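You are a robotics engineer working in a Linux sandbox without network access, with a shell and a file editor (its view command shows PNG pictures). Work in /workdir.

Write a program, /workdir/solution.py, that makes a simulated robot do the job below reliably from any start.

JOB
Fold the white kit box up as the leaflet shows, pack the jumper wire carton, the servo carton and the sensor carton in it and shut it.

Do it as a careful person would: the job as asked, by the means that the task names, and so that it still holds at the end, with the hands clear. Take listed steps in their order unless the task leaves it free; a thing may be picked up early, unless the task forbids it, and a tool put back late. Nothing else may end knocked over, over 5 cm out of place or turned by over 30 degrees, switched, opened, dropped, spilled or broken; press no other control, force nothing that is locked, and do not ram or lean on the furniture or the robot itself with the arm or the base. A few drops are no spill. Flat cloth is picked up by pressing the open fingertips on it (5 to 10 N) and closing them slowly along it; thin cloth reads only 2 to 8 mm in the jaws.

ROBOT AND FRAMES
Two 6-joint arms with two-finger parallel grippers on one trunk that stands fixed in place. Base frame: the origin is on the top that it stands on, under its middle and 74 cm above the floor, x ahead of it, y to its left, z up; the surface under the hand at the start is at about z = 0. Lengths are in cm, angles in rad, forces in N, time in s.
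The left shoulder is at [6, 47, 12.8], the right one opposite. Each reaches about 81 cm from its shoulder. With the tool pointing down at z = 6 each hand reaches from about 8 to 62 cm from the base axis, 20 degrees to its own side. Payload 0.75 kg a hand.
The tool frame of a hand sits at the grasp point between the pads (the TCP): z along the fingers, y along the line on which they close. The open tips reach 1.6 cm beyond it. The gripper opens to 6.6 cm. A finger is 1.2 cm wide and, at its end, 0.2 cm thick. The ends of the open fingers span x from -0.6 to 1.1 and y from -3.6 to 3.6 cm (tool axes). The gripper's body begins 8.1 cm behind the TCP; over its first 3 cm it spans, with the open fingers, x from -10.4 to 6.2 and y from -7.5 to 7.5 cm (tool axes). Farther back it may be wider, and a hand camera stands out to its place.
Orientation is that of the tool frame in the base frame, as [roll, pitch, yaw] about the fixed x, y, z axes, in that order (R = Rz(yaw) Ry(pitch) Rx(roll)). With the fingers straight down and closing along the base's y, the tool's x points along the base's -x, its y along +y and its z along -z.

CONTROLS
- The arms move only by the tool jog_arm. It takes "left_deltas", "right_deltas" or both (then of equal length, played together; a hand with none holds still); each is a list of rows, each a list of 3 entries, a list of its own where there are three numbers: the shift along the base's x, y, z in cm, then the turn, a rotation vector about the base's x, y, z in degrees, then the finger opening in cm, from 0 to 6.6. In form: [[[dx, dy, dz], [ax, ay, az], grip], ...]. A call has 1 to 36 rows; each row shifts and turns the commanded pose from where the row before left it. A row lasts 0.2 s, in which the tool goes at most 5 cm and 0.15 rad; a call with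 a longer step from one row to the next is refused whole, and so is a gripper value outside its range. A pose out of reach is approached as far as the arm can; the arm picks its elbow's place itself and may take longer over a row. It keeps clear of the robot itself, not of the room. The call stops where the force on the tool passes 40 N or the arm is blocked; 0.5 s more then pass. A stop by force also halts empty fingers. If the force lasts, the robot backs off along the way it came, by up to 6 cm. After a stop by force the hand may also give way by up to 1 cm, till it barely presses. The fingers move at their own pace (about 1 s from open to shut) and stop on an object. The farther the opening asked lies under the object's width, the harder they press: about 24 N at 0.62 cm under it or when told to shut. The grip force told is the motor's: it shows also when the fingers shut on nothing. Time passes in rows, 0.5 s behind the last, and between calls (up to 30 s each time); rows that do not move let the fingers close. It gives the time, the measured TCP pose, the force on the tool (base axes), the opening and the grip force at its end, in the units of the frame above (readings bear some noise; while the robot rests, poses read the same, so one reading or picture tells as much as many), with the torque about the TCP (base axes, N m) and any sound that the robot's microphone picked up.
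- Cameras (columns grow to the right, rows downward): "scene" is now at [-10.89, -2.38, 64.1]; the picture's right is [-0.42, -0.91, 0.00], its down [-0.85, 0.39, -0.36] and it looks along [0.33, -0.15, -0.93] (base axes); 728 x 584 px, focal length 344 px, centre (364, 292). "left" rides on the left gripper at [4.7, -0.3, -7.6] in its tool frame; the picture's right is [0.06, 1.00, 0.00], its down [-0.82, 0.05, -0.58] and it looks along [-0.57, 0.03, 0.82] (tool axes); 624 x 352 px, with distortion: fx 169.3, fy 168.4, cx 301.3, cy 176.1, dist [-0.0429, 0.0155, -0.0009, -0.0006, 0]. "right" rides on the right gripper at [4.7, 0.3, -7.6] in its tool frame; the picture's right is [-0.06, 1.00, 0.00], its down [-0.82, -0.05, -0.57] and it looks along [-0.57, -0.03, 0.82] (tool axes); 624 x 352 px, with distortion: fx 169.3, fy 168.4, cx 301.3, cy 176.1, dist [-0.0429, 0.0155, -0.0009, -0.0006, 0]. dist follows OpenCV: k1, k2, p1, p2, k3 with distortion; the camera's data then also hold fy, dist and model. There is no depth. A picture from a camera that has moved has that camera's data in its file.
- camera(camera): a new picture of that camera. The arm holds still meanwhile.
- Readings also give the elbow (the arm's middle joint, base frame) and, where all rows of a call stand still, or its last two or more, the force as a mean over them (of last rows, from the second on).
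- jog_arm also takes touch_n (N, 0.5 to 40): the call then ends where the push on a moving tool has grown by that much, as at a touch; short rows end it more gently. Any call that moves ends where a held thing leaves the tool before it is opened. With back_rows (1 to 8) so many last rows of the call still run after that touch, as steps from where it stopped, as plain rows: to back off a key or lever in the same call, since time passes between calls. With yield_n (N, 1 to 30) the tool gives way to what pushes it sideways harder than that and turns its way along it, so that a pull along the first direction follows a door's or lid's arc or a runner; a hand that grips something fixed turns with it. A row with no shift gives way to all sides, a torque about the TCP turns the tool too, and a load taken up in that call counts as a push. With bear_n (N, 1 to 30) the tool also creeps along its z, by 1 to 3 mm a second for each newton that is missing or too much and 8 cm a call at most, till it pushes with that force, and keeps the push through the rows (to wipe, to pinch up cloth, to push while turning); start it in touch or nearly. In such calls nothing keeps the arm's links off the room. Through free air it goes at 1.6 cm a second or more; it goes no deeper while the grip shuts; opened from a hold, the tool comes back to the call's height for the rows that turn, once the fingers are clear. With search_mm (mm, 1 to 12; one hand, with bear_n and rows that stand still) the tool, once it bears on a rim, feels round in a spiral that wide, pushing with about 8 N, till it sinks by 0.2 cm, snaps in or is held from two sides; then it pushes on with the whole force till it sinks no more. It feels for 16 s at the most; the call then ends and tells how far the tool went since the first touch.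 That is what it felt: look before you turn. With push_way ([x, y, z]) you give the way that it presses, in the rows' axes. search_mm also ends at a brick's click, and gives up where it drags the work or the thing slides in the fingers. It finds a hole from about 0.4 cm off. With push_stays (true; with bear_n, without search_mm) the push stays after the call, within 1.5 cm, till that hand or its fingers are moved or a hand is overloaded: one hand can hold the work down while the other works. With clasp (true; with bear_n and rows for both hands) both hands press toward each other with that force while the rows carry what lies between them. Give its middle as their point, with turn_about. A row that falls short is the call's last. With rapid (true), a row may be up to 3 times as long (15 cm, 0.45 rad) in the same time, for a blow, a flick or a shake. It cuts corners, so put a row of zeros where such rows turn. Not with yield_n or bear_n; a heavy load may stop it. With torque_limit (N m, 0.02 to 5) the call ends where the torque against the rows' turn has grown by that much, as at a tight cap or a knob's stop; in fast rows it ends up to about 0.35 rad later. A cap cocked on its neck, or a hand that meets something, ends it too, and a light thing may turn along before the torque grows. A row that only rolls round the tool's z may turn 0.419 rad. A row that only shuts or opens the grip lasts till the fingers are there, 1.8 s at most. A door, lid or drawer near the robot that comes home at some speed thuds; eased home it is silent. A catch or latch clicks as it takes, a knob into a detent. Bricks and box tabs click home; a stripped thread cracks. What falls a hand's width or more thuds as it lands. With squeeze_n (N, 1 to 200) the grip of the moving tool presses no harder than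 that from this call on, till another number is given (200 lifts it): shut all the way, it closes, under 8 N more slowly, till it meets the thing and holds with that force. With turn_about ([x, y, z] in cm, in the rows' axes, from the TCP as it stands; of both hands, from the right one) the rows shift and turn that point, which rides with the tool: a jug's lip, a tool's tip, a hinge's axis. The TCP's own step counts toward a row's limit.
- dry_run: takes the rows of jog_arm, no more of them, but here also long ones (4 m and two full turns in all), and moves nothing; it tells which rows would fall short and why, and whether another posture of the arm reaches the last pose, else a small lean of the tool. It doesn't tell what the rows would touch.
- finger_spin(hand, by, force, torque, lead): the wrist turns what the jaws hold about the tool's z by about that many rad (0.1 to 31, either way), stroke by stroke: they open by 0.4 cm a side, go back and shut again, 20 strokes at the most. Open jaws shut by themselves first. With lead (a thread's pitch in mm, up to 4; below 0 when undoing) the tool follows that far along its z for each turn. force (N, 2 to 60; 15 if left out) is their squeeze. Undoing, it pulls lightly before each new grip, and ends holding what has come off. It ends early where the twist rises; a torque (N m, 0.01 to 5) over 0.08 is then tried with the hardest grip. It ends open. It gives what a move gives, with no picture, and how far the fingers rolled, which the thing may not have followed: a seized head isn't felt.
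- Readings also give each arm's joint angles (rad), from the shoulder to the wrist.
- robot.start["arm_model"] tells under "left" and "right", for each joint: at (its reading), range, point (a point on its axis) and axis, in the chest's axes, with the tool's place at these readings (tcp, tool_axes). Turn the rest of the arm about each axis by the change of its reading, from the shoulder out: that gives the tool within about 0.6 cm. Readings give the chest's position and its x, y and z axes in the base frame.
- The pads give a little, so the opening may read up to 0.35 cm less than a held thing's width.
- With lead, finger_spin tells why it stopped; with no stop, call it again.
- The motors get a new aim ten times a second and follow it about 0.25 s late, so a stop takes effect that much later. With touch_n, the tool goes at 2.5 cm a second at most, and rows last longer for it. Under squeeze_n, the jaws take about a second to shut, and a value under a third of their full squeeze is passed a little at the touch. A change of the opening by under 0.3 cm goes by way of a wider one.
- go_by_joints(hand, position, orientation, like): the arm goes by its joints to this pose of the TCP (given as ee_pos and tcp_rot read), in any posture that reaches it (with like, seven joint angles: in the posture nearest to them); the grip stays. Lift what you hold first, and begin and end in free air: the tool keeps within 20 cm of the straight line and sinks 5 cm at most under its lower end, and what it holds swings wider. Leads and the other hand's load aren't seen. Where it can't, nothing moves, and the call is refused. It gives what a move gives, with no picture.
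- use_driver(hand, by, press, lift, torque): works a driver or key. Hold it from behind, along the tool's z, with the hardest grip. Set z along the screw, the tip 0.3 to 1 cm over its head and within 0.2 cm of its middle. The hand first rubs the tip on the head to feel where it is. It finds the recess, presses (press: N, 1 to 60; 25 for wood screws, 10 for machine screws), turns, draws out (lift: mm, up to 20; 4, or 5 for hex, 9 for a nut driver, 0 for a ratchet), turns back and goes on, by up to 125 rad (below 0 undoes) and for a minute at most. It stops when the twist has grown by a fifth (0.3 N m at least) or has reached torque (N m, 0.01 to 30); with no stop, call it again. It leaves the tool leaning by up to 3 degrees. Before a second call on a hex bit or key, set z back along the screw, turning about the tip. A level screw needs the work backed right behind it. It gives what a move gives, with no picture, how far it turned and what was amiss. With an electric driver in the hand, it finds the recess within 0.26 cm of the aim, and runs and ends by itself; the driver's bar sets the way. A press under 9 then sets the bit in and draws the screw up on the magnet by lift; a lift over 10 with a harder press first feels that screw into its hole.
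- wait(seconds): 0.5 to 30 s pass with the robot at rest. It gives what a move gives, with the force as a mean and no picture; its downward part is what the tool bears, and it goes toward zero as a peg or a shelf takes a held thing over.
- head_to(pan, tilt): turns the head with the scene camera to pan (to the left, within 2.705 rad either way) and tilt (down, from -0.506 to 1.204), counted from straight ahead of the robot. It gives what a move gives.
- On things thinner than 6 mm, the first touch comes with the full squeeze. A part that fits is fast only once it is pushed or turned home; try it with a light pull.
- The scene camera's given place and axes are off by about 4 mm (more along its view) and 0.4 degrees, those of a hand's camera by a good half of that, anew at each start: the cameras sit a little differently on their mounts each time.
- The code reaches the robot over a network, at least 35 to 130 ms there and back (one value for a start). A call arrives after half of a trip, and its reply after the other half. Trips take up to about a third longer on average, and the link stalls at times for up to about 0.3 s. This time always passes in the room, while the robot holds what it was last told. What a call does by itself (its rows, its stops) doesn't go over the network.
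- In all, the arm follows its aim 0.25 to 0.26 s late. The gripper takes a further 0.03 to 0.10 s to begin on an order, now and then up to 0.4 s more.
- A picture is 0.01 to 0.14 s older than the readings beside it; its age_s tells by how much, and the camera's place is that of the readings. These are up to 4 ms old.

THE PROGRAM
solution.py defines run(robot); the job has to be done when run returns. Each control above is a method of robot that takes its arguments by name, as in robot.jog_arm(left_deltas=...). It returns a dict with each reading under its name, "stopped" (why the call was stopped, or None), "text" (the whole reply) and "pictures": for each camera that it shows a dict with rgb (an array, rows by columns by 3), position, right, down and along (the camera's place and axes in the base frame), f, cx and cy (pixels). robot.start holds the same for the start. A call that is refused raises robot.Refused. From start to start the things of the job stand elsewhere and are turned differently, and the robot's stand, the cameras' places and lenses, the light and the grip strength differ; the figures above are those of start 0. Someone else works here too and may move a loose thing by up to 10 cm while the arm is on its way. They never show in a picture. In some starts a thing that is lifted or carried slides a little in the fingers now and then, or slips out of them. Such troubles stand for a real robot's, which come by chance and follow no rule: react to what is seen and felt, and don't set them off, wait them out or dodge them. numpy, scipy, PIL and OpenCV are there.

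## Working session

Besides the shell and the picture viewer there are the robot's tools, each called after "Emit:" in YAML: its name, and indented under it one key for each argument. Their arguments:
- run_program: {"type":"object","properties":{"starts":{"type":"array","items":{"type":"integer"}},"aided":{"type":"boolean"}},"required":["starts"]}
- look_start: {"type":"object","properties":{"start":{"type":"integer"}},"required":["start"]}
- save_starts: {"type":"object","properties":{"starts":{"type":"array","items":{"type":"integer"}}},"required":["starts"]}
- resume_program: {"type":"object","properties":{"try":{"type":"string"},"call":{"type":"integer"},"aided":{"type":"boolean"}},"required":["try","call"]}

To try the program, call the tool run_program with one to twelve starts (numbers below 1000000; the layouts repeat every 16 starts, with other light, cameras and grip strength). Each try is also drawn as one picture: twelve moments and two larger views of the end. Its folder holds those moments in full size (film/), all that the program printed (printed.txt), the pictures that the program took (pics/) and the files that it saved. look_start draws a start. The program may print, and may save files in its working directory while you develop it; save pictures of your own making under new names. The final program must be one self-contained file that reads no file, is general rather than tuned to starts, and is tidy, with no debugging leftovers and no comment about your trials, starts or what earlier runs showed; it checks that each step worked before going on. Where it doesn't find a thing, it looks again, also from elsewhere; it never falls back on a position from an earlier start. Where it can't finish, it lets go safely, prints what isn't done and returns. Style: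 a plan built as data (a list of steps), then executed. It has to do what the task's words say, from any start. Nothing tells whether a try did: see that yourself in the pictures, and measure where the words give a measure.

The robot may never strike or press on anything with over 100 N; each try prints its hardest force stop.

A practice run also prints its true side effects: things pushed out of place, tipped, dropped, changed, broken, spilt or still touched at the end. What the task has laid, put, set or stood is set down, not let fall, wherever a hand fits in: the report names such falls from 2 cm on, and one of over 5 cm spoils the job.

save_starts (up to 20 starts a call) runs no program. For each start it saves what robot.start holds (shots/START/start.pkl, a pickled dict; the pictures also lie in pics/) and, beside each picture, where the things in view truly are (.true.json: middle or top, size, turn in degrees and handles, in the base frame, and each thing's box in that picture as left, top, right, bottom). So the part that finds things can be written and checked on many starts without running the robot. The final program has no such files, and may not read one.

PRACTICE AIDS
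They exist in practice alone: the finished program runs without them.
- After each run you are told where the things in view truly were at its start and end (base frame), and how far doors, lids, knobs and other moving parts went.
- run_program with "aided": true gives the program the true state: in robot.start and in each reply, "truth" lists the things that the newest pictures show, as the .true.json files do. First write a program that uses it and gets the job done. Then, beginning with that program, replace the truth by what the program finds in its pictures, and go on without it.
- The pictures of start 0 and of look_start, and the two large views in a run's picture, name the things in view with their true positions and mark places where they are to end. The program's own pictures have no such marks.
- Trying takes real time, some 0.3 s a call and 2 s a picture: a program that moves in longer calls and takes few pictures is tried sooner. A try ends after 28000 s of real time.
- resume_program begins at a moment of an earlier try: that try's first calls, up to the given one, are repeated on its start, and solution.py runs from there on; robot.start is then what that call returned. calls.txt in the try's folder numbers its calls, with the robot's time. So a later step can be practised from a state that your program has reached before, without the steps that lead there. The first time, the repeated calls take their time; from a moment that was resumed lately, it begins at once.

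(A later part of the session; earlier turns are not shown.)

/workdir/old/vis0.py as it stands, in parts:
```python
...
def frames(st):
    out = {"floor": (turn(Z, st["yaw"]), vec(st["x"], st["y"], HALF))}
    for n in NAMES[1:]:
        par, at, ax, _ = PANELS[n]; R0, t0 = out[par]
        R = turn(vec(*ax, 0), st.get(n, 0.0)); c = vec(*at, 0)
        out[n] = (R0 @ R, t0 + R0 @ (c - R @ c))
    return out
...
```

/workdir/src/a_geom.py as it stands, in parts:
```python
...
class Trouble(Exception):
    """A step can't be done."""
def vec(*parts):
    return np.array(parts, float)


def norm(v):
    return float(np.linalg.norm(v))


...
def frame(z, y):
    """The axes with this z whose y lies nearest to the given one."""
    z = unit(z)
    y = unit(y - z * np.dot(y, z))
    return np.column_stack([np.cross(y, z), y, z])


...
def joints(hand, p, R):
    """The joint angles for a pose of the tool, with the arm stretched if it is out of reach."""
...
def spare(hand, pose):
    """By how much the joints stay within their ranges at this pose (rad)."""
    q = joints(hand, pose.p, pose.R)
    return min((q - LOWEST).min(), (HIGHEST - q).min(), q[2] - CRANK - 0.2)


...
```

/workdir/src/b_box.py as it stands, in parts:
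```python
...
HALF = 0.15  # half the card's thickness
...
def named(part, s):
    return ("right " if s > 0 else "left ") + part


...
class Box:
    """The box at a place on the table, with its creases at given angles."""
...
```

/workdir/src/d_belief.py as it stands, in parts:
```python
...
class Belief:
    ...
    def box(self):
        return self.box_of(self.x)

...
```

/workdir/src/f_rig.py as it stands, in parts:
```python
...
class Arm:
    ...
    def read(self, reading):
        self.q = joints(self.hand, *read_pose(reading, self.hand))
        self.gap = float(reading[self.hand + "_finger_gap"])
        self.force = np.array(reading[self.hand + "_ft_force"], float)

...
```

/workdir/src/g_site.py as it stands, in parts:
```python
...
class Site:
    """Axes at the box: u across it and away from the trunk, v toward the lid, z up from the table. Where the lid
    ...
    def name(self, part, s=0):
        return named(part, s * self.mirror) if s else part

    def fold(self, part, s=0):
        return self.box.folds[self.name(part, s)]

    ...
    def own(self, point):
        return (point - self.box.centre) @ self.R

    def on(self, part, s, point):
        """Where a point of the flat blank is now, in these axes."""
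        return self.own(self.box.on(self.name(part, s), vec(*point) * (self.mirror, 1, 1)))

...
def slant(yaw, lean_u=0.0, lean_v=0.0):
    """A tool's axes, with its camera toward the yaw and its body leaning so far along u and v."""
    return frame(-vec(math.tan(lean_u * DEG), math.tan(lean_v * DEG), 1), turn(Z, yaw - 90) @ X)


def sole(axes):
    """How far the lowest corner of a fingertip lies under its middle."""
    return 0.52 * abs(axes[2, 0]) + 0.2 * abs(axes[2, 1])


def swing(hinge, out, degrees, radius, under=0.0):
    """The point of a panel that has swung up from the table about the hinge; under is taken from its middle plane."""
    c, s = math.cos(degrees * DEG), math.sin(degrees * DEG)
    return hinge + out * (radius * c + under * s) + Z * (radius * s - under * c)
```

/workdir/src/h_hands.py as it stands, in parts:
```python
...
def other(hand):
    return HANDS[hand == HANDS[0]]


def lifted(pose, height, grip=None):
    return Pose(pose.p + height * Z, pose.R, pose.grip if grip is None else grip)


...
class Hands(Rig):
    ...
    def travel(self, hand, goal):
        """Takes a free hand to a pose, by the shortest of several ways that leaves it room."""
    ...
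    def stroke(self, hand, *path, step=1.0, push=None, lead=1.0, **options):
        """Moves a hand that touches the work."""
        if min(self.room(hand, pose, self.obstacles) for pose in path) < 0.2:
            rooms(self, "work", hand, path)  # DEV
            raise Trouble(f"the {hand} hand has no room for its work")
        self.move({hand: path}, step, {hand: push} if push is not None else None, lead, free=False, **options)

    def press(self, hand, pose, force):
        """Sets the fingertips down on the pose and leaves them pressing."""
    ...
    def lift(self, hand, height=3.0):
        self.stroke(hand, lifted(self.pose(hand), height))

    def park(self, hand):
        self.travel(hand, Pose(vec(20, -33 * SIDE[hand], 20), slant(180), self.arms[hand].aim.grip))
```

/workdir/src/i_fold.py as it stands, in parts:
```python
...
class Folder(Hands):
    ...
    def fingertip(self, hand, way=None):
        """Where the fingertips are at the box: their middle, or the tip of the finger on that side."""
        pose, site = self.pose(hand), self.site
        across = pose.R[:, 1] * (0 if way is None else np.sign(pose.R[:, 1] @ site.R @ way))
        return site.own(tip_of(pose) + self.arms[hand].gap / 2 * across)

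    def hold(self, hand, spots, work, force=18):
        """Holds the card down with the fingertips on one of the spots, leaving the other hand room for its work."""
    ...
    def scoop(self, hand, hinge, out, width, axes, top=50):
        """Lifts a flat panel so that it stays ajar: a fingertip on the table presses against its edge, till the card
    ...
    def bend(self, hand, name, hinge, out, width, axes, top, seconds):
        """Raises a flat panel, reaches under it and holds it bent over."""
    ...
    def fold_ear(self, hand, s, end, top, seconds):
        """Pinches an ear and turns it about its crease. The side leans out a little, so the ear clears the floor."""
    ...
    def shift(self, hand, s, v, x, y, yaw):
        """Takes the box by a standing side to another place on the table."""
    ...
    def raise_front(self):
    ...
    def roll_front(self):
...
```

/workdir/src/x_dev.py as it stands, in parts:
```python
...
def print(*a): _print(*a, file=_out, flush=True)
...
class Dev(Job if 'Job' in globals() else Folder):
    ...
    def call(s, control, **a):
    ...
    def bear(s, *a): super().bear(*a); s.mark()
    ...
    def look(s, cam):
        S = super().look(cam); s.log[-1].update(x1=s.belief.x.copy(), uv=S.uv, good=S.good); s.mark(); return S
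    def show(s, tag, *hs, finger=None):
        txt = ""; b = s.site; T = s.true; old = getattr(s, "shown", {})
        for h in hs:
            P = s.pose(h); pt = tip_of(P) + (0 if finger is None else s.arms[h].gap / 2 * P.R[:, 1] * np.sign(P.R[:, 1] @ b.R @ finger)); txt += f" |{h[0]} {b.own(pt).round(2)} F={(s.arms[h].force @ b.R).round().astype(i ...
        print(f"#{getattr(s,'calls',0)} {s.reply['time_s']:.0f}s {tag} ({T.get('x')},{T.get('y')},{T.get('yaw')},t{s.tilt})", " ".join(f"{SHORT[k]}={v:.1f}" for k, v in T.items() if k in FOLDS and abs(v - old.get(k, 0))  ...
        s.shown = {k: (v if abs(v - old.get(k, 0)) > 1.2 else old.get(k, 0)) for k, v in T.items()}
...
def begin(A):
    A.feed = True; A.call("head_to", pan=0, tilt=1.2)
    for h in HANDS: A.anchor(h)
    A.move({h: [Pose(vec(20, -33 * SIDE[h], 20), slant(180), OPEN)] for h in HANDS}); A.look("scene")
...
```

```bash
cd /workdir; cat src/i_fold.py src/x_dev.py; for e in 10 11 12 13 14; do echo "#### e$e"; cat exp/e$e.py; done; cat dev.py fake.py
```

```text
# ---------------------------------------------------------------- folding

class Folder(Hands):
    """The moves that fold the box."""

    def fingertip(self, hand, way=None):
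        """Where the fingertips are at the box: their middle, or the tip of the finger on that side."""
        pose, site = self.pose(hand), self.site
        across = pose.R[:, 1] * (0 if way is None else np.sign(pose.R[:, 1] @ site.R @ way))
        return site.own(tip_of(pose) + self.arms[hand].gap / 2 * across)

    def hold(self, hand, spots, work, force=18):
        """Holds the card down with the fingertips on one of the spots, leaving the other hand room for its work."""
        site, things = self.site, self.obstacles + panel_solids(self.box)
        way, best = -1 if hand == site.front else 1, (-99, None)
        for (u, v), lean_v, lean_u, yaw in itertools.product(spots, (22, 33, 10), (0, -14, 14), (90, 60, 120, 20, 160)):
            axes = slant(yaw * way, lean_u, lean_v * way)
            pose = site.pose(vec(u, v, 2 * HALF + sole(axes)), axes)
            least = min(1 + 20 * spare(hand, pose), off_trunk(hand, pose), 1 + off_things(hand, pose, things))
            for busy in work:
                if least > best[0]:
                    least = min(least, between_hands({hand: pose, other(hand): busy}))
            best = max(best, (least, pose), key=lambda pair: pair[0])
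            if best[0] > 2.5:
                break
        print("   hold room %.1f" % best[0], site.own(tip_of(best[1])))  # DEV
        if best[0] < 0.8:
            raise Trouble("the card can't be held down")
        self.press(hand, best[1], force)

    def scoop(self, hand, hinge, out, width, axes, top=50):
        """Lifts a flat panel so that it stays ajar: a fingertip on the table presses against its edge, till the card
        gives way a little, and takes it along. axes gives the tool's axes for a lean away from the hinge."""
        def pose(degrees, radius):
            return self.site.pose(swing(hinge, out, degrees, radius, HALF - sole(axes(7))), axes(7), OPEN, out)

        self.travel(hand, lifted(pose(0, width + 0.55), 2))
        self.look(hand)
        self.stroke(hand, *[pose(0, width + 0.55)] * 2, step=0.7, push=-3 * Z)
        self.belief.touch(self.arms[hand], self.pose(hand).R.T @ (self.site.at(self.fingertip(hand, out)) - self.pose(hand).p), sole(axes(7)) - 0.05)
        self.trail = [self.fingertip(hand, out) - hinge - width * out]
        site = self.site
        self.stroke(hand, *[pose(0, width - 0.1)] * 3, push=-8 * site.R @ out - 1.5 * Z)
        for _ in range(4):
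            radius = (site.own(self.site.at(self.fingertip(hand, out))) - hinge) @ out
            self.trail.append(round(radius - width, 2))
            if radius < width - 0.2 or max(norm(arm.force) for arm in self.arms.values()) > 31:
                break
            self.bear(hand, -3.5 * site.R @ out)
        radius = (self.fingertip(hand, out) - hinge) @ out
        self.show("pressed " + " ".join(map(str, self.trail)), hand, other(hand), finger=out)
        angles = [2, 5, 10, *range(17, top + 1, 8)]
        self.stroke(hand, *[pose(a, radius) for a in angles],
                    push=[(8 - 0.07 * a) * site.R @ (hinge - swing(hinge, out, 0.5 * a, 1)) for a in angles], step=1.2)
        self.show("arc", hand, finger=out)
        self.stroke(hand, pose(angles[-1], width + 1.2), step=0.7)

    def bend(self, hand, name, hinge, out, width, axes, top, seconds):
        """Raises a flat panel, reaches under it and holds it bent over."""
        def pose(degrees, radius):
            return self.site.pose(swing(hinge, out, degrees, radius, 0.1), axes(26), 3.0, out)

        for _ in range(6):
            self.scoop(hand, hinge, out, width, axes)
            self.stroke(hand, pose(40, width + 1.5), pose(20, width + 1.2), pose(4, width + 1), step=1.5)
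            self.stroke(hand, *[pose(a, width - 0.9) for a in np.linspace(4, top, 20)])
            self.show("over", hand, finger=out)
            if self.box.folds[name] > 60:
                break
            self.lift(hand)
        else:
            raise Trouble(f"the edge of the {name} can't be caught")
        self.call("wait", seconds=seconds)
        back = 0.45 * top
        self.stroke(hand, *[pose(a, width - 0.9) for a in np.linspace(top - 10, back, 6)], pose(back, width + 1.5), step=2)
        self.show("off")

    def fold_side(self, s):
        site = self.site
        self.hold(site.front, -5.8 * s, 0, lean_u=-10 * s)
        hinge = vec(9.15 * s, self.fingertip(site.front)[1], HALF)
        self.bend(site.back, site.name("side", s), hinge, s * X, 5.11, lambda lean: slant(90, s * lean, 0.6 * (lean - 7)), 140, 30)
        self.park(site.back)
        self.lift(site.front, 5)

    def fold_ear(self, hand, s, end, top, seconds):
        """Pinches an ear and turns it about its crease. The side leans out a little, so the ear clears the floor."""
        side, ear = named("side", s), named("back ear" if end > 0 else "front ear", s)

        def pose(degrees, grip, lean=84):
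            shape = Box(0, 0, 0, {side: lean, ear: degrees})
            axes = shape.frames[ear][0] @ frame(-s * X, -s * end * Z)
            return self.site.pose(shape.on(ear, (12.1 * s, 12.4 * end, 0)), axes, grip)

        self.travel(hand, lifted(pose(0, 2.6), 4))
        self.look(hand)
        self.stroke(hand, pose(0, 2.6), *[pose(0, 0)] * 4)
        self.stroke(hand, *[pose(a, 0) for a in np.linspace(10, top, 15)], step=1.2)
        self.call("wait", seconds=seconds)
        self.stroke(hand, *[pose(a, 0) for a in np.linspace(top - 10, 90, 6)], *[pose(90, 2.6)] * 3, lifted(pose(90, 2.6), 4), step=1.2)
        self.look(hand); self.show("off")

    def shift(self, hand, s, v, x, y, yaw):
        """Takes the box by a standing side to another place on the table."""
        def pose(site, grip):
            shape = Box(0, 0, 0, {named("side", s): 84})
            axes = shape.frames[named("side", s)][0] @ frame(-s * X, -s * end * Z)
            return site.pose(shape.on(named("side", s), (12.1 * s, v, 0)), axes, grip)

        end, goal = -1 if hand == self.site.front else 1, Site(Box(x, y, yaw))
        self.travel(hand, lifted(pose(self.site, 2.6), 4))
        self.look(hand)
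        self.stroke(hand, pose(self.site, 2.6), *[pose(self.site, 0)] * 4)
        self.stroke(hand, pose(goal, 0), *[pose(goal, 2.6)] * 3, lifted(pose(goal, 2.6), 4))

    def on_inner_wall(self, wall, curl, along, lean, grip, finger):
        """The pose with a fingertip on the inner wall's outer face, so far from its crease."""
        shape = Box(0, 0, 0, {"front": wall, "top": curl / 2, "inner": curl / 2})
        return self.site.pose(shape.on("inner", (self.middle, -14.45 - along, -0.2)), slant(0, 0, -lean), grip, finger)

    def raise_front(self):
        hand, self.middle = self.site.front, 0
        self.hold(self.site.back, [(0, 2), (0, 4)], [self.on_inner_wall(90, 180, 3.3, 0, 1, Y), self.on_inner_wall(92, 95, 3.9, 26, 3, -Y)])
        self.middle = self.fingertip(self.site.back)[0]
        hinge, axes = vec(self.middle, -14.3, HALF), lambda lean: slant(0, 0, -lean)
        for _ in range(3):
            self.scoop(hand, hinge, -Y, 5.1, axes, 85)
            self.stroke(hand, *[self.site.pose(swing(hinge, -Y, a, r, 0.1), axes(24), 3.0, -Y) for a, r in ((70, 7), (45, 7), (22, 6.6), (5, 6.2))], step=2)
            self.show("ajar")
            states = np.array([(0, 7), (8, 18), (20, 30), (41, 46), (60, 62), (80, 78), (92, 95)])
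            self.stroke(hand, *[self.on_inner_wall(*state, 3.8, 24, 3.0, -Y) for state in states]); self.show("over", hand, finger=-Y)
            if self.box.folds["front"] > 40:
                break
            self.lift(hand)
        self.call("wait", seconds=3)
        self.stroke(hand, *[self.on_inner_wall(*state, 3.8, 24, 3.0, -Y) for state in states[:1:-1]], step=1.5)
        self.show("off")

    def roll_front(self):
        def pose(wall, curl):
            lean = min(25, 0.38 * (180 - curl))
            reach = Box(0, 0, 0, {"front": 90, "top": curl / 2, "inner": curl / 2}).on("inner", (0, -17.75, -0.2))[1]
            return self.on_inner_wall(wall, curl, 3.3, lean, min(4.4, (reach + 8.85) / math.cos(lean * DEG)) if wall > 80 else 4.4, Y)

        hand = self.site.front
        wall, curl = self.box.folds["front"], self.box.folds["top"] + self.box.folds["inner"]
        self.travel(hand, pose(wall - 14, curl - 10))
        for state in ((wall, curl), (70, 72), (90, 90), (90, 110), (90, 135), (90, 160), (90, 180)):
            self.stroke(hand, pose(*state), step=0.6); self.show(str(state), hand, finger=Y)
        self.stroke(hand, *[pose(90, 180)._replace(grip=0)] * 3); self.show("shut", hand)
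        self.stroke(hand, *[pose(90, 180)._replace(grip=3.0)] * 3); self.show("open")
        self.lift(hand, 6)

# ================= DEV ONLY
import pickle, copy, os, traceback
np.set_printoptions(precision=2, suppress=True, linewidth=200)
_out = open("out.txt", "w")
_print = print
def print(*a): _print(*a, file=_out, flush=True)
TN={'front wall':'front','wall top':'top','inner wall':'inner','back wall':'back','lid flap':'flap','right lid wing':'right wing','left lid wing':'left wing'}
SHORT={'front':'F','top':'T','inner':'I','back':'B','lid':'L','flap':'P','right side':'S+','left side':'S-','right front ear':'fe+','left front ear':'fe-','right back ear':'be+','left back ear':'be-','right wing':'W+','left wing':'W-'}
class Dev(Job if 'Job' in globals() else Folder):
    feed = False
    def __init__(s, robot):
        s.robot = robot; s.log = []; s.hist = []; s.true = {}; s.things = {}; s.tilt = 0
        t = robot.start["time_s"]
        if t > 1:
            H = pickle.load(open("/workdir/state.pkl", "rb")); k = min(range(len(H)), key=lambda i: abs(H[i][0] - t) - 1e-6 * i)
            s.hist = H[:k + 1]; print("resumed", H[k][0], t); s.restore(H[k][1]); s.reply = robot.start; s.resumed = True
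        else:
            super().__init__(robot); s.resumed = False
        s.note(robot.start)
    def dump(s):
        d = {k: v for k, v in s.__dict__.items() if k not in ("robot", "log", "hist", "reply", "arms", "belief")}
        d["arms"] = {h: {**a.__dict__, "aim": tuple(a.aim)} for h, a in s.arms.items()}; d["belief"] = s.belief.__dict__
        def plain(v):
            if isinstance(v, tuple) and hasattr(v, "_fields"): return ("NT", type(v).__name__, [plain(x) for x in v])
            if isinstance(v, dict): return {k: plain(x) for k, x in v.items()}
            if isinstance(v, list): return [plain(x) for x in v]
            return v
        return copy.deepcopy(plain(d))
    def restore(s, d):
        def rich(v):
            if isinstance(v, tuple) and len(v) == 3 and isinstance(v[0], str) and v[0] == "NT": return globals()[v[1]](*[rich(x) for x in v[2]])
            if isinstance(v, dict): return {k: rich(x) for k, x in v.items()}
            if isinstance(v, list): return [rich(x) for x in v]
            return v
        d = rich(copy.deepcopy(d)); s.arms = {}
        for h, a in d.pop("arms").items():
            s.arms[h] = Arm.__new__(Arm); s.arms[h].__dict__.update(a); s.arms[h].aim = Pose(*a["aim"]); s.arms[h].__dict__.setdefault("known", True)
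        s.belief = Belief.__new__(Belief); s.belief.__dict__.update(d.pop("belief")); s.__dict__.update(d)
    def mark(s): s.hist.append((s.reply["time_s"], s.dump()))
    def note(s, r):
        for t in r.get("truth", []):
            k = t["name"].replace("white kit box ", ""); k = TN.get(k, k)
            if k == "white kit box": s.true.update(x=t["centre"][0], y=t["centre"][1], yaw=t["yaw"]); s.tilt = t["tilt"]; s.bz = t["centre"][2]
            elif k in FOLDS: s.true[k] = t["now"]
            else: s.things[k] = t
    def sync(s):
        """take the truth as a measurement"""
        B = s.belief
        for k, v in s.true.items():
            i = B.KEYS.index(k); e = v - B.x[i]
            if k == "yaw":
                e = (e + 180) % 360 - 180
                if abs(e) > 0.7: B.expect(k, B.x[i] + e, 0.4)
            elif k in "xy":
                last = getattr(s, "last" + k, None)
                if last is None: B.expect(k, v, 0.05)
                elif v != last: B.x[i] += v - last; B.P[i, i] += 0.04 ** 2
                setattr(s, "last" + k, v)
            else: B.expect(k, v, 0.3)
    def call(s, control, **a):
        r = super().call(control, **a); s.note(r); s.calls = getattr(s, "calls", 0) + 1
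        if s.feed: s.sync()
        extra = [l for l in r.get("text", "").split("\n") if not l.startswith(("time_s", "left_", "right_", "chest", "head", "left joints", "right joints", "stops so far"))]
        if extra and control != "camera": print("   !", r.get("time_s"), [e[:150] for e in extra])
        if control == "camera":
            cam = a["camera"]
            s.log.append(dict(cam=cam, pic=r["pictures"][cam], r={k: v for k, v in s.reply.items() if k not in ("pictures", "truth", "text")}, true=dict(s.true), things=dict(s.things), x=s.belief.x.copy(), P=s.belief.P.copy(), mounts=s.belief.mounts, tag=getattr(s, "tag", "")))
        return r
    def bear(s, *a): super().bear(*a); s.mark()
    def move(s, *a, **k):
        ok = super().move(*a, **k); s.mark(); return ok
    def look(s, cam):
        S = super().look(cam); s.log[-1].update(x1=s.belief.x.copy(), uv=S.uv, good=S.good); s.mark(); return S
    def show(s, tag, *hs, finger=None):
        txt = ""; b = s.site; T = s.true; old = getattr(s, "shown", {})
        for h in hs:
            P = s.pose(h); pt = tip_of(P) + (0 if finger is None else s.arms[h].gap / 2 * P.R[:, 1] * np.sign(P.R[:, 1] @ b.R @ finger)); txt += f" |{h[0]} {b.own(pt).round(2)} F={(s.arms[h].force @ b.R).round().astype(int)} g={s.arms[h].gap:.1f}"
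        print(f"#{getattr(s,'calls',0)} {s.reply['time_s']:.0f}s {tag} ({T.get('x')},{T.get('y')},{T.get('yaw')},t{s.tilt})", " ".join(f"{SHORT[k]}={v:.1f}" for k, v in T.items() if k in FOLDS and abs(v - old.get(k, 0)) > 1.2), txt)
        s.shown = {k: (v if abs(v - old.get(k, 0)) > 1.2 else old.get(k, 0)) for k, v in T.items()}
    def save(s):
        pickle.dump(s.log, open("log.pkl", "wb")); pickle.dump(s.hist, open("state.pkl", "wb"))
def run(robot):
    A = Dev(robot)
    try: experiment(A)
    except Exception: print("\n".join(l for l in traceback.format_exc().split("\n") if "~~" not in l and "^^" not in l)[-600:])
    A.save()
def begin(A):
    A.feed = True; A.call("head_to", pan=0, tilt=1.2)
    for h in HANDS: A.anchor(h)
    A.move({h: [Pose(vec(20, -33 * SIDE[h], 20), slant(180), OPEN)] for h in HANDS}); A.look("scene")
def rooms(A, tag, h, poses):
    o = other(h); print("   room", tag, "hands %.1f trunk %.1f spare %.2f" % (min(between_hands({h: p, o: A.pose(o)}) for p in poses), min(off_trunk(h, p) for p in poses), min(spare(h, p) for p in poses)))
#### e10
def experiment(A):
    begin(A); S = A.site; F, L = S.front, S.back
    for s in (-1, 1, -1, 1):
        A.hold(F, -5.8 * s, 0, lean_u=-10 * s); nm = S.name("side", s); out = s * X
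        for k, pre in enumerate((9, 6, 9, 6)):
            hinge = vec(9.15 * s, A.fingertip(F)[1], HALF); b0 = A.box.centre
            A.scoop(L, hinge, out, 5.11, lambda lean: slant(90, s * lean, 0), top=12, preload=pre)
            print(f"s{s} pre{pre}", *A.trail, f"slid {(A.box.centre - b0) @ A.site.R @ out:.1f} Fh {A.arms[F].force[2]:.0f} ANG {A.caught.get(nm)}")
        A.park(L); A.lift(F)
#### e11
def experiment(A):
    S = A.site; F, L = S.front, S.back
    for s, sec in ((1, 1), (-1, 20)):
        A.lift(F); A.hold(F, -3 * s, -6)
        A.fold_ear(L, s, 1, 150, sec); A.park(L)
    A.look("scene"); A.show("done")
#### e12
def experiment(A):
    S = A.site; F, L = S.front, S.back
    A.raise_front(); A.look(F); A.roll_front(); A.park(F); A.look("scene"); A.show("done")
#### e13
def experiment(A):
    S = A.site; F, L = S.front, S.back; s = -1
    hinge, out = vec(9.15 * s, A.fingertip(F)[1], HALF), s * X
    pose = lambda a, r=4.2: A.site.pose(swing(hinge, out, a, r, 0.1), slant(90, s * 26, 11), 3.0, out)
    def cycle(top, sec, extra=0):
        A.stroke(L, *[pose(a) for a in np.linspace(65, top, 8)]); A.show(f"top {top}", L, finger=out)
        for k in range(extra): A.bear(L, 4 * A.site.R @ (swing(hinge, out, 230, 1) - hinge)); A.show("bear", L, finger=out)
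        for k in range(sec // 30): A.call("wait", seconds=30)
        A.stroke(L, *[pose(a) for a in np.linspace(top - 10, 65, 6)], step=2); A.show("off"); print("      rest", A.true[S.name("side", s)])
    A.stroke(L, pose(60)); A.look(L)
    cycle(140, 0); cycle(140, 0); cycle(140, 30); cycle(140, 90); cycle(140, 30, 3)
    A.call("wait", seconds=30); A.show("later"); print("      rest", A.true[S.name("side", s)])
#### e14
def experiment(A):
    A.call("head_to", pan=0, tilt=1.2)
    for h in HANDS: A.anchor(h)
    A.move({h: [Pose(vec(22, -45 * SIDE[h], 25), slant(180), OPEN)] for h in HANDS}, step=4)
    A.call("camera", camera="scene")
import pickle,sys,glob,json,time
for f in sorted(glob.glob('/workdir/src/[a-w]_*.py')): exec(open(f).read())
np.set_printoptions(precision=2,suppress=True,linewidth=200)
TN={'front wall':'front','wall top':'top','inner wall':'inner','back wall':'back','lid flap':'flap','right lid wing':'right wing','left lid wing':'left wing'}
def things(truth): return {t['name'].replace('white kit box ',''):t for t in truth}
def true_state(truth,st=None):
    T=things(truth); st=dict(st or {})
    if 'white kit box' in T:
        b=T['white kit box']; st.update(x=b['centre'][0],y=b['centre'][1],yaw=b['yaw'])
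    for k,t in T.items():
        if TN.get(k,k) in FOLDS: st[TN.get(k,k)]=t['now']
    return st
def sheet(ims,cols,name='pics/a.png',scale=1):
    h=max(i.shape[0] for i in ims); w=max(i.shape[1] for i in ims); rows=-(-len(ims)//cols)
    S=np.zeros((h*rows,w*cols,3),np.uint8)
    for k,i in enumerate(ims): S[k//cols*h:k//cols*h+i.shape[0],k%cols*w:k%cols*w+i.shape[1]]=i
    cv2.imwrite('/workdir/'+name,cv2.resize(S,None,fx=scale,fy=scale,interpolation=cv2.INTER_AREA if scale<1 else cv2.INTER_CUBIC)[...,::-1])
def load(run,f='log.pkl'): return pickle.load(open(glob.glob(f'/workdir/runs/{run}*')[0]+'/'+f,'rb'))
def start(s): return pickle.load(open(f'/workdir/shots/{s}/start.pkl','rb'))
def truth0(s): return json.load(open(f'/workdir/shots/{s}/pics/000_scene.true.json'))['things']
def draw(s):
    im=s.view.rgb.copy()
    for p,g in zip(s.uv,s.good): cv2.circle(im,tuple(int(round(a)) for a in p),1,(0,255,0) if g else (255,0,0),-1)
    return im
"""offline kinematic run of an experiment from a saved state: python3 fake.py eN run [time]"""
import sys, glob, pickle, os, time
os.chdir('/tmp')
src = "".join(open(f).read() for f in sorted(glob.glob('/workdir/src/[a-x]_*.py'))) + open(f'/workdir/exp/{sys.argv[1]}.py').read()
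exec(compile(src, 'solution', 'exec'))
print = _print
class Fake(Dev):
    def __init__(s, run, t):
        H = pickle.load(open(glob.glob(f'/workdir/runs/{run}*')[0] + '/state.pkl', 'rb')); k = min(range(len(H)), key=lambda i: abs(H[i][0] - t) - 1e-6 * i)
        s.restore(H[k][1]); s.reply = {"time_s": H[k][0]}; s.log = []; s.hist = []
    def call(s, control, **a): return s.reply
    def look(s, cam): pass
    def bear(s, *a): pass
    def anchor(s, h): s.arms[h].known = True
    def show(s, *a, **k): print("  ", a[0])
    def move(s, paths, step=3.0, push=None, lead=1.0, free=True, **o):
        for h, p in paths.items():
            path = trace(s.pose(h), list(p), step)
            if min(spare(h, q) for q in path) < -0.03: raise Trouble("reach")
            a = s.arms[h]; a.q = joints(h, path[-1].p, path[-1].R) - s.belief.errors(h); a.aim = path[-1]; a.gap = path[-1].grip
if __name__ == "__main__":
    A = Fake(sys.argv[2], float(sys.argv[3]) if len(sys.argv) > 3 else 1e9)
    t0 = time.time(); experiment(A); print("ok %.1f s" % (time.time() - t0))
```

```bash
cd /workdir
python3 - <<'E'
import re
s=open('src/i_fold.py').read()
a=s.index('    def bend(self'); b=s.index('    def fold_ear(')
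new='''    def bend(self, hand, name, hinge, out, width, axes, top, seconds):
        """Raises a flat panel, reaches under it and holds it bent over."""
        def pose(degrees, radius):
            return self.site.pose(swing(hinge, out, degrees, radius, 0.1), axes(26), 3.0, out)

        def reached():
            tip = self.fingertip(hand, out) - hinge
            return math.degrees(math.atan2(tip[2], tip @ out)) + 1.6

        for _ in range(6):
            self.scoop(hand, hinge, out, width, axes)
            self.stroke(hand, pose(40, width + 1.5), pose(20, width + 1.2), pose(4, width + 1), step=1.5)
            self.stroke(hand, *[pose(a, width - 0.9) for a in np.linspace(4, top, 20)])
            self.show("over %.1f" % reached(), hand, finger=out)
            if self.box.folds[name] > 60:
                break
            self.lift(hand)
        else:
            raise Trouble(f"the edge of the {name} can't be caught")
        for _ in range(4):
            if reached() > top - 1.5 or max(norm(arm.force) for arm in self.arms.values()) > 31:
                break
            self.bear(hand, 3.5 * self.site.R @ (swing(hinge, out, top + 90, 1) - hinge))
            self.show("bear %.1f" % reached(), hand, finger=out)
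        self.call("wait", seconds=seconds)
        back = 0.45 * top
        self.stroke(hand, *[pose(a, width - 0.9) for a in np.linspace(top - 10, back, 6)], pose(back, width + 1.5), step=2)
        self.show("off")

    def fold_side(self, s, top=152):
        site = self.site
        axes = slant(-90, -10 * s, -32)
        self.press(site.front, site.pose(vec(-5.8 * s, 0, 2 * HALF + sole(axes)), axes), 18)
        hinge = vec(9.15 * s, self.fingertip(site.front)[1], HALF)
        self.bend(site.back, site.name("side", s), hinge, s * X, 5.11, lambda lean: slant(90, s * lean, 0.6 * (lean - 7)), top, 30)
        self.park(site.back)
        self.lift(site.front, 5)

'''
open('src/i_fold.py','w').write(s[:a]+new+s[b:])
E
grep -n "def hold" -A8 bak/src_1640/i_fold.py | head -30; ls bak bak/*; cat runs/030_start13/out.txt | cut -c1-200 | head -40; grep -n "def hold" -A6 runs/030_start13/*.py | head
```

```text
13:    def hold(self, hand, spots, work, force=18):
14-        """Holds the card down with the fingertips on one of the spots, leaving the other hand room for its work."""
15-        site, things = self.site, self.obstacles + panel_solids(self.box)
16-        way, best = -1 if hand == site.front else 1, (-99, None)
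17-        for (u, v), lean_v, lean_u, yaw in itertools.product(spots, (22, 33, 10), (0, -14, 14), (90, 60, 120, 20, 160)):
18-            axes = slant(yaw * way, lean_u, lean_v * way)
19-            pose = site.pose(vec(u, v, 2 * HALF + sole(axes)), axes)
20-            least = min(1 + 20 * spare(hand, pose), off_trunk(hand, pose), 1 + off_things(hand, pose, things))
21-            for busy in work:
bak:
src_1410
src_1640

bak/src_1410:
a_geom.py
b_box.py
c_view.py
d_belief.py
e_room.py
f_rig.py
g_site.py
h_hands.py
i_fold.py
x_dev.py

bak/src_1640:
a_geom.py
b_box.py
c_view.py
d_belief.py
e_room.py
f_rig.py
g_site.py
h_hands.py
i_fold.py
x_dev.py
#14 24s pressed [ 0.28  0.19 -0.18] -0.12 -0.21 (18.2,14.6,-1.0,t0)   |l [14.15 -0.42 -0.03] F=[14 -2 -3] g=6.6 |r [-5.93 -0.49 -0.14] F=[-1 -3 18] g=0.0
#15 28s arc (17.7,14.8,0.0,t0)   |l [12.32 -0.74  2.52] F=[  9 -11  -4] g=6.6
#18 37s over (17.7,14.8,0.0,t0)   |l [ 5.83 -0.36  2.38] F=[ 10 -10  -2] g=3.0
#25 45s pressed [ 0.5   0.23 -0.18] -0.07 -0.1 -0.21 (17.6,14.8,0.0,t0)   |l [14.15 -0.44 -0.04] F=[20 -5  0] g=6.6 |r [-5.95 -0.5  -0.12] F=[-5  0 17] g=0.0
#26 49s arc (17.2,14.9,1.0,t2) S+=23.1 S-=2.3  |l [13.72 -0.45  2.79] F=[ 20 -11  -4] g=6.6
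#29 57s over (17.2,14.9,1.0,t0) S+=135.5 be+=-1.6  |l [ 6.43 -0.34  2.98] F=[11 -5  6] g=3.0
#31 90s off (17.2,14.9,1.0,t0) S+=80.9 
#40 108s pressed [-0.51  0.11 -0.2 ] -0.08 -0.42 (17.7,14.8,1.0,t0) S+=80.7  |l [-14.14  -0.19  -0.02] F=[-13 -12   0] g=6.6 |r [ 5.77 -0.25  0.45] F=[ 4  3 14] g=0.0
#41 112s arc (18.3,14.8,0.0,t1) S+=80.6 S-=31.7  |l [-13.47  -0.22   2.9 ] F=[-7  2 -9] g=6.6
#44 120s over (18.2,14.8,0.0,t0) S+=80.6 S-=137.1 be-=-3.5 fe-=-3.5  |l [-6.2  -0.34  3.03] F=[-7  1 13] g=3.0
#46 153s off (18.2,14.8,0.0,t0) S+=80.6 S-=84.0 
#51 164s hold (18.2,14.7,0.0,t0) S+=80.5 S-=83.9  |r [-0.2  -2.69  0.14] F=[ 2  8 16] g=0.0
#54 172s 110 (17.9,14.6,1.0,t0) S+=133.0 S-=83.8  |l [7.28 7.47 2.7 ] F=[-3  7  1] g=3.8
#55 175s pinched (17.9,14.6,1.0,t0) S+=110.0 S-=83.8  |l [8.87 5.2  2.62] F=[-7  8  0] g=1.2
#56 177s off (17.7,14.7,2.0,t0) S+=81.5 S-=83.7 
#59 183s 110 (18.5,14.4,0.0,t0) S+=80.7 S-=134.6  |l [-7.37  7.58  2.44] F=[-2 11  4] g=3.8
#60 186s pinched (18.5,14.4,0.0,t0) S+=80.7 S-=109.3  |l [-8.92  5.02  2.59] F=[-2 10  0] g=0.9
#61 188s off (18.7,14.5,-2.0,t0) S+=80.7 S-=84.6 
#65 200s hold (18.7,14.1,-2.0,t0) S+=80.6 S-=83.9  |l [-0.    3.25  0.57] F=[ 1  3 14] g=0.0
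#68 209s 110 (18.7,14.1,-2.0,t0) S+=135.2 be+=-1.6 S-=83.9  |r [ 7.34 -7.89  3.13] F=[ -3 -21   2] g=3.8
#69 211s pinched (18.7,14.1,-2.0,t0) S+=114.6 S-=83.9  |r [ 9.14 -5.25  2.74] F=[ -8 -24   0] g=1.2
#70 213s off (18.6,14.1,-3.0,t0) S+=81.7 S-=83.8 
Traceback (most recent call last):
  File "solution.py", line 1050, in run
    try: experiment(A)
  File "solution.py", line 1065, in experiment
    for s, top in ((1, 165), (-1, 172)): A.fold_ear(F, s, -1, top)
  File "solution.py", line 959, in fold_ear
    self.travel(hand, lifted(pose(-50), 4))
  File "solution.py", line 829, in travel
    raise Trouble(f"the {hand} hand has no room where it has to go")
<run_path>.Trouble: the right hand has no room where it has to go

887:    def hold(self, hand, u, v, force=18, lean_u=0.0):
888-        """Holds the card down with the fingertips."""
889-        way = -1 if hand == self.site.front else 1
890-        axes = slant(90 * way, lean_u, 32 * way)
891-        self.press(hand, self.site.pose(vec(u, v, 2 * HALF + sole(axes)), axes), force)
892-
893-    def scoop(self, hand, hinge, out, width, axes, top=46):
```

```bash
cd /workdir; cat > exp/e15.py <<'E'
def hold_at(A, hand, u, v, lean_u=0, lean_v=32):
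    way = -1 if hand == A.site.front else 1; axes = slant(90 * way, lean_u, lean_v * way)
    A.press(hand, A.site.pose(vec(u, v, 2 * HALF + sole(axes)), axes), 18)
def experiment(A):
    begin(A); S = A.site; F, L = S.front, S.back
    A.fold_side(1); A.fold_side(-1); A.look("scene"); A.show("SIDES")
    for s in (1, -1):
        hold_at(A, F, -3 * s, -6); A.fold_ear(L, s, 1, 150, 20); A.park(L); A.lift(F, 6)
    A.park(F); A.look("scene"); A.show("BACK EARS")
    A.shift(L, 1, 0, 22.5, 8.5, 0); A.look("scene"); A.show("SHIFT")
    for s in (1, -1):
        hold_at(A, L, 0, 4, 0, 16); A.fold_ear(F, s, -1, 150, 20); A.park(F); A.lift(L, 6)
    A.look("scene"); A.show("FRONT EARS")
    A.raise_front(); A.look(F); A.roll_front(); A.park(F); A.look("scene"); A.show("done")
E
./mk e15
```

```text
(no output)
```

Emit:
run_program:
  starts: [13]
  aided: true

```text
start 13: the program ran to its end; ended at 295 s after 94 calls; force stops 0; side effects: pack box is still touched; picture: runs/043_start13/film.png
truly, at the start (base frame, cm): white kit box middle [18.2, 14.4, 0.2], turned -1.0 degrees; jumper wire carton middle [11.3, -16.4, 0.9], turned -61.0 degrees; white kit box inside top [18.2, 14.6, 0.3], turned -1.0 degrees; servo carton middle [1.3, -18.0, 1.0], turned -139.0 degrees; sensor carton middle [31.7, -15.8, 1.0], turned 161.0 degrees; box leaflet middle [48.7, 17.8, 13.3], turned -70.0 degrees; white kit box right side middle [29.9, 14.3, 0.2], turned to 0.0 degrees (shut 90.0, open 0.0); white kit box right front ear middle [29.8, 3.0, 0.2], turned to -0.0 degrees (shut 90.0, open 0.0); white kit box inner wall middle [18.0, -2.5, 0.2], turned to -0.0 degrees (shut 90.0, open 0.0); white kit box right back ear middle [30.1, 25.5, 0.2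], turned to 0.0 degrees (shut 90.0, open 0.0); white kit box front wall middle [18.1, 3.2, 0.2], turned to -0.0 degrees (shut 90.0, open 0.0); white kit box wall top middle [18.0, 0.3, 0.2], turned to -0.0 degrees (shut 90.0, open 0.0); white kit box back wall middle [18.4, 25.7, 0.2], turned to -0.0 degrees (shut 90.0, open 0.0); label printer power button middle [48.1, -40.2, 8.3], slid to -0.0 (shut 0.0, open 0.2); white kit box right lid wing middle [29.2, 36.6, 0.2], turned to 0.0 degrees (shut 90.0, open 0.0); white kit box left side middle [6.5, 14.6, 0.2], turned to 0.0 degrees (shut 90.0, open 0.0)
truly, at the end (base frame, cm): white kit box middle [22.1, 8.6, 0.2], turned 2.0 degrees; jumper wire carton middle [11.3, -16.4, 0.9], turned -61.0 degrees; white kit box inside top [22.1, 8.8, 0.3], turned 2.0 degrees; servo carton middle [1.3, -18.0, 1.0], turned -139.0 degrees; sensor carton middle [31.7, -15.8, 1.0], turned 161.0 degrees; white kit box right front ear middle [33.9, -1.4, 2.5], turned to -44.0 degrees (shut 90.0, open 0.0); white kit box back wall middle [21.7, 19.8, 0.2], turned to 0.2 degrees (shut 90.0, open 0.0); white kit box left side middle [12.8, 8.3, 2.7], turned to 87.4 degrees (shut 90.0, open 0.0); white kit box front wall middle [22.5, -2.6, 0.2], turned to 0.2 degrees (shut 90.0, open 0.0); white kit box wall top middle [22.6, -5.5, 0.2], turned to -0.0 degrees (shut 90.0, open 0.0); white kit box right side middle [31.5, 9.0, 2.7], turned to 83.7 degrees (shut 90.0, open 0.0); white kit box inner wall middle [22.7, -8.3, 0.2], turned to -0.0 degrees (shut 90.0, open 0.0); white kit box left back ear middle [10.8, 18.8, 2.6], turned to -37.0 degrees (shut 90.0, open 0.0); white kit box right back ear middle [33.1, 19.4, 2.5], turned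 to -44.4 degrees (shut 90.0, open 0.0); white kit box lid middle [21.3, 30.5, 0.2], turned to -0.2 degrees (shut 90.0, open 0.0); white kit box left front ear middle [11.7, -2.6, 2.6], turned to -31.8 degrees (shut 90.0, open 0.0)
truly, parts that move: white kit box right side turns from 90 (shut) to 0 (open) degrees: 0 at the start, 0 to 160.5 on the way, 83.7 at the end; white kit box right front ear turns from 90 (shut) to 0 (open) degrees: -0 at the start, -77.2 to 0.1 on the way, -44 at the end; white kit box inner wall turns from 90 (shut) to 0 (open) degrees: -0 at the start, -0 to -0 on the way, -0 at the end; white kit box right back ear turns from 90 (shut) to 0 (open) degrees: 0 at the start, -77.2 to 0.2 on the way, -44.4 at the end; white kit box front wall turns from 90 (shut) to 0 (open) degrees: -0 at the start, -0 to 0.4 on the way, 0.2 at the end; white kit box wall top turns from 90 (shut) to 0 (open) degrees: -0 at the start, -0 to -0 on the way, -0 at the end; white kit box back wall turns from 90 (shut) to 0 (open) degrees: -0 at the start, -0.2 to 0.6 on the way, 0.2 at the end; label printer power button slides from 0 (shut) to 2 (open) mm: -0 at the start, -0 to -0 on the way, -0 at the end
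```

```bash
cd /workdir; ./last
```

```text
== /workdir/runs/043_start13
#14 24s pressed [ 0.31  0.08 -0.17] -0.07 -0.16 -0.42 (17.9,14.6,-1.0,t0)   |l [14.14 -0.53 -0.04] F=[ 23 -10   0] g=6.6 |r [-5.8  -0.4  -0.11] F=[-3  0 18] g=0.0
#15 27s arc (17.4,14.8,0.0,t0)   |l [12.45 -0.81  3.14] F=[  8 -11  -3] g=6.6
#18 35s over 157.4 (17.5,14.8,0.0,t0) S+=1.6  |l [ 5.24 -0.43  1.91] F=[ 2 -2  6] g=3.0
#25 43s pressed [ 0.18  0.35 -0.18] -0.13 -0.15 -0.33 (17.3,14.7,-1.0,t0)   |l [14.14 -0.17 -0.02] F=[20 -5  1] g=6.6 |r [-5.71 -0.4  -0.11] F=[-5 -9 15] g=0.0
#26 45s arc (16.9,14.7,-1.0,t2) S+=35.1 S-=1.8  |l [13.29 -0.28  3.37] F=[ 16 -11  -4] g=6.6
#29 54s over 142.0 (17.0,14.7,-1.0,t0) S+=141.8 fe+=-12.2 be+=-12.2  |l [ 6.24 -0.22  2.56] F=[12  0 19] g=3.0
#30 55s bear 145.0 (17.0,14.7,-1.0,t0) S+=145.1 fe+=-22.4 be+=-22.4  |l [ 6.1  -0.22  2.41] F=[ 8  5 18] g=3.0
#31 56s bear 147.7 (17.0,14.7,-1.0,t0) S+=147.7 fe+=-29.6 be+=-29.5  |l [ 5.98 -0.25  2.28] F=[ 7  6 17] g=3.0
#32 56s bear 150.1 (17.0,14.7,-1.0,t0) S+=150.4 fe+=-40.0 be+=-39.9  |l [ 5.91 -0.27  2.13] F=[ 7  5 19] g=3.0
#33 57s bear 157.8 (17.0,14.7,-1.0,t0) S+=158.6 fe+=-67.7 be+=-67.7  |l [ 5.67 -0.24  1.68] F=[ 8  0 14] g=3.0
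#35 90s off (17.0,14.7,-1.0,t0) S+=96.1 fe+=-44.2 be+=-44.2 
#44 108s pressed [-0.59  0.23 -0.19] -0.2 -0.49 (17.5,14.7,-1.0,t0) S+=93.6  |l [-14.17  -0.47  -0.04] F=[-11  -6   1] g=6.6 |r [ 5.75 -0.49  0.4 ] F=[ 3 -1 13] g=0.0
#45 111s arc (17.8,14.7,-1.0,t2) S-=32.9 fe-=-9.1  |l [-13.33  -0.37   3.29] F=[-10  -2 -13] g=6.6
#48 119s over 142.7 (17.8,14.7,-1.0,t0) S-=143.3 be-=-15.6 fe-=-15.6  |l [-5.96 -0.56  2.73] F=[-9  6 22] g=3.0
#49 120s bear 146.3 (17.8,14.7,-1.0,t0) S-=146.9 be-=-27.7 fe-=-27.7  |l [-5.81 -0.58  2.52] F=[-8  2 19] g=3.0
#50 121s bear 148.4 (17.8,14.7,-1.0,t0) S-=149.0 be-=-34.8 fe-=-34.8  |l [-5.71 -0.59  2.41] F=[-6  5 18] g=3.0
#51 122s bear 150.7 (17.8,14.7,-1.0,t0) S-=151.3 be-=-44.7 fe-=-44.7  |l [-5.63 -0.57  2.26] F=[-7 -3 15] g=3.0
#53 154s off (17.8,14.8,-1.0,t0) S-=93.8 be-=-36.6 fe-=-36.6 
#56 161s SIDES (17.7,14.6,-1.0,t0)  
#66 206s off (17.7,14.7,-2.0,t0) S+=87.7 
#78 253s off (17.7,14.6,-1.0,t0) S-=87.3 fe-=-32.4 
#83 270s BACK EARS (17.7,14.4,-2.0,t0)  
#88 282s SHIFT (22.0,8.9,2.0,t0) S+=83.7 
   room work hands -0.0 trunk 20.0 spare 0.29
Traceback (most recent call last):
  File "solution.py", line 1128, in run
    try: experiment(A)
  File "solution.py", line 1148, in experiment
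    hold_at(A, L, 0, 4, 0, 16); A.fold_ear(F, s, -1, 150, 20); A.park(F); A.lift(L, 6)
  File "solution.py", line 989, in fold_ear
    self.stroke(hand, *[pose(a, 0) for a in np.linspace(10, top, 15)], step=1.2)
  File "solution.py", line 864, in stroke
    raise Trouble(f"the {hand} hand has no room for its work")
<run_path>.Trouble: the right hand has no room for its work
```

```bash
cd /workdir
python3 - <<'E'
s=open('src/i_fold.py').read()
a=s.index('    def fold_ear('); b=s.index('    def shift(')
new='''    def fold_ear(self, hand, s, end, top, seconds):
        """Pinches an ear and turns it about its crease."""
        side, ear = named("side", s), named("back ear" if end > 0 else "front ear", s)

        def pose(degrees, grip):
            shape = Box(0, 0, 0, {side: 89, ear: degrees})
            axes = shape.frames[ear][0] @ frame(-s * X, -s * end * Z)
            return self.site.pose(shape.on(ear, (12.1 * s, 12.4 * end, 0)), axes, grip)

        start = self.site.fold("back ear" if end > 0 else "front ear", s)
        spots = [(-3 * s, -6), (0, -6)] if end > 0 else [(0, 4), (0, 6)]
        self.hold(other(hand), spots, [pose(a, 2.6) for a in np.linspace(start, top, 8)])
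        self.travel(hand, lifted(pose(start, 3.4), 4))
        self.look(hand)
        self.stroke(hand, pose(start, 3.4), *[pose(start, 0)] * 5); self.show("pinched", hand)
        self.stroke(hand, *[pose(a, 0) for a in np.linspace(start + 10, top, 18)], step=1.2)
        self.look(hand); self.show("top", hand)
        self.call("wait", seconds=seconds)
        self.stroke(hand, *[pose(a, 0) for a in np.linspace(top - 10, 90, 6)], *[pose(90, 2.6)] * 3, lifted(pose(90, 2.6), 4), step=1.2)
        self.look(hand); self.show("off")

'''
s=s[:a]+new+s[b:]
s=s.replace('{named("side", s): 84}','{named("side", s): 90}')
open('src/i_fold.py','w').write(s)
E
cat > exp/e16.py <<'E'
def experiment(A):
    S = A.site; F, L = S.front, S.back
    for s in (1, -1):
        A.fold_ear(L, s, 1, 150, 20); A.park(L); A.lift(F, 6)
    A.park(F); A.look("scene"); A.show("BACK EARS")
    A.shift(L, 1, 0, 22.5, 8.5, 0); A.look("scene"); A.show("SHIFT")
    for s in (1, -1):
        A.fold_ear(F, s, -1, 150, 20); A.park(F); A.lift(L, 6)
    A.look("scene"); A.show("FRONT EARS")
    A.raise_front(); A.look(F); A.roll_front(); A.park(F); A.look("scene"); A.show("done")
E
cp runs/043_start13/state.pkl state.pkl; ./mk e16; python3 fake.py e16 043 161 2>&1 | tail -20
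```

```text
   pinched
   top
   off
   hold room 3.2 [ 3.   -6.    0.49]
   pinched
   top
   off
   BACK EARS
   SHIFT
   hold room 2.6 [0.  4.  0.6]
   pinched
   room work hands 2.6 trunk 14.7 spare -0.20
Traceback (most recent call last):
  File "/workdir/fake.py", line 23, in <module>
    t0 = time.time(); experiment(A); print("ok %.1f s" % (time.time() - t0))
                      ~~~~~~~~~~^^^
  File "solution", line 1148, in experiment
  File "solution", line 992, in fold_ear
  File "solution", line 864, in stroke
Trouble: the right hand has no room for its work
```

```bash
cd /workdir; cat > /tmp/t1.py <<'E'
exec(open('/workdir/dev.py').read())
def earpose(site,s,end,deg,tilt=0):
    side, ear = named("side", s), named("back ear" if end > 0 else "front ear", s)
    shape = Box(0, 0, 0, {side: 89, ear: deg})
    axes = shape.frames[ear][0] @ frame(-s * X, -s * end * Z)
    return site.pose(shape.on(ear, (12.1 * s, 12.4 * end, 0)), axes, 0)
site=Site(Box(22.5,8.5,0))
for s in (1,-1):
  for end,h in ((-1,'right'),(1,'left')):
    print(s,end)
    for d in (-44,0,60,150):
        p=earpose(site,s,end,d); print(d,joints(h,p.p,p.R), site.own(p.p), p.R[:,0], "%.2f"%spare(h,p))
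E
python3 /tmp/t1.py
```

```text
1 -1
-44 [ 1.    0.7   1.12  0.02  1.33 -1.34] [ 11.86 -11.04   4.68] [ 0.69 -0.72 -0.01] 0.49
0 [ 1.03  0.61  1.27  0.02  1.27 -0.55] [  9.23 -12.1    4.73] [ 0. -1.  0.] 0.58
60 [1.1  0.61 1.27 0.02 1.27 0.58] [  5.95 -10.2    4.79] [-0.87 -0.5   0.02] 0.58
150 [1.12 0.83 0.87 0.02 1.45 2.17] [ 7.34 -5.03  4.76] [-0.5   0.87  0.01] 0.36
1 1
-44 [ 0.76  0.28  1.83  0.01  1.05 -1.58] [11.86 11.04  4.68] [ 0.69  0.72 -0.01] 0.91
0 [ 0.79  0.2   1.94  0.01  1.01 -0.79] [ 9.23 12.1   4.73] [0. 1. 0.] 0.89
60 [0.89 0.18 1.97 0.02 1.   0.36] [ 5.95 10.2   4.79] [-0.87  0.5   0.02] 0.88
150 [0.95 0.32 1.76 0.02 1.07 1.98] [7.34 5.03 4.76] [-0.5  -0.87  0.01] 0.87
-1 -1
-44 [ 1.47  0.42  1.6  -0.02  1.12  0.68] [-11.86 -11.04   4.68] [-0.69 -0.72 -0.01] 0.77
0 [ 1.41  0.4   1.64 -0.02  1.1  -0.15] [ -9.23 -12.1    4.73] [ 0. -1.  0.] 0.79
60 [ 1.35  0.47  1.51 -0.02  1.15 -1.26] [ -5.95 -10.2    4.79] [ 0.87 -0.5   0.02] 0.72
150 [ 1.4   0.63  1.24 -0.02  1.27 -2.79] [-7.34 -5.03  4.76] [0.5  0.87 0.01] 0.21
-1 1
-44 [ 1.42 -0.06  2.29 -0.02  0.91  0.63] [-11.86  11.04   4.68] [-0.69  0.72 -0.01] 0.76
0 [ 1.31 -0.08  2.31 -0.02  0.9  -0.24] [-9.23 12.1   4.73] [0. 1. 0.] 0.74
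60 [ 1.22  0.    2.21 -0.02  0.92 -1.38] [-5.95 10.2   4.79] [0.87 0.5  0.02] 0.80
150 [ 1.31  0.13  2.04 -0.02  0.96 -2.86] [-7.34  5.03  4.76] [ 0.5  -0.87  0.01] 0.14
```

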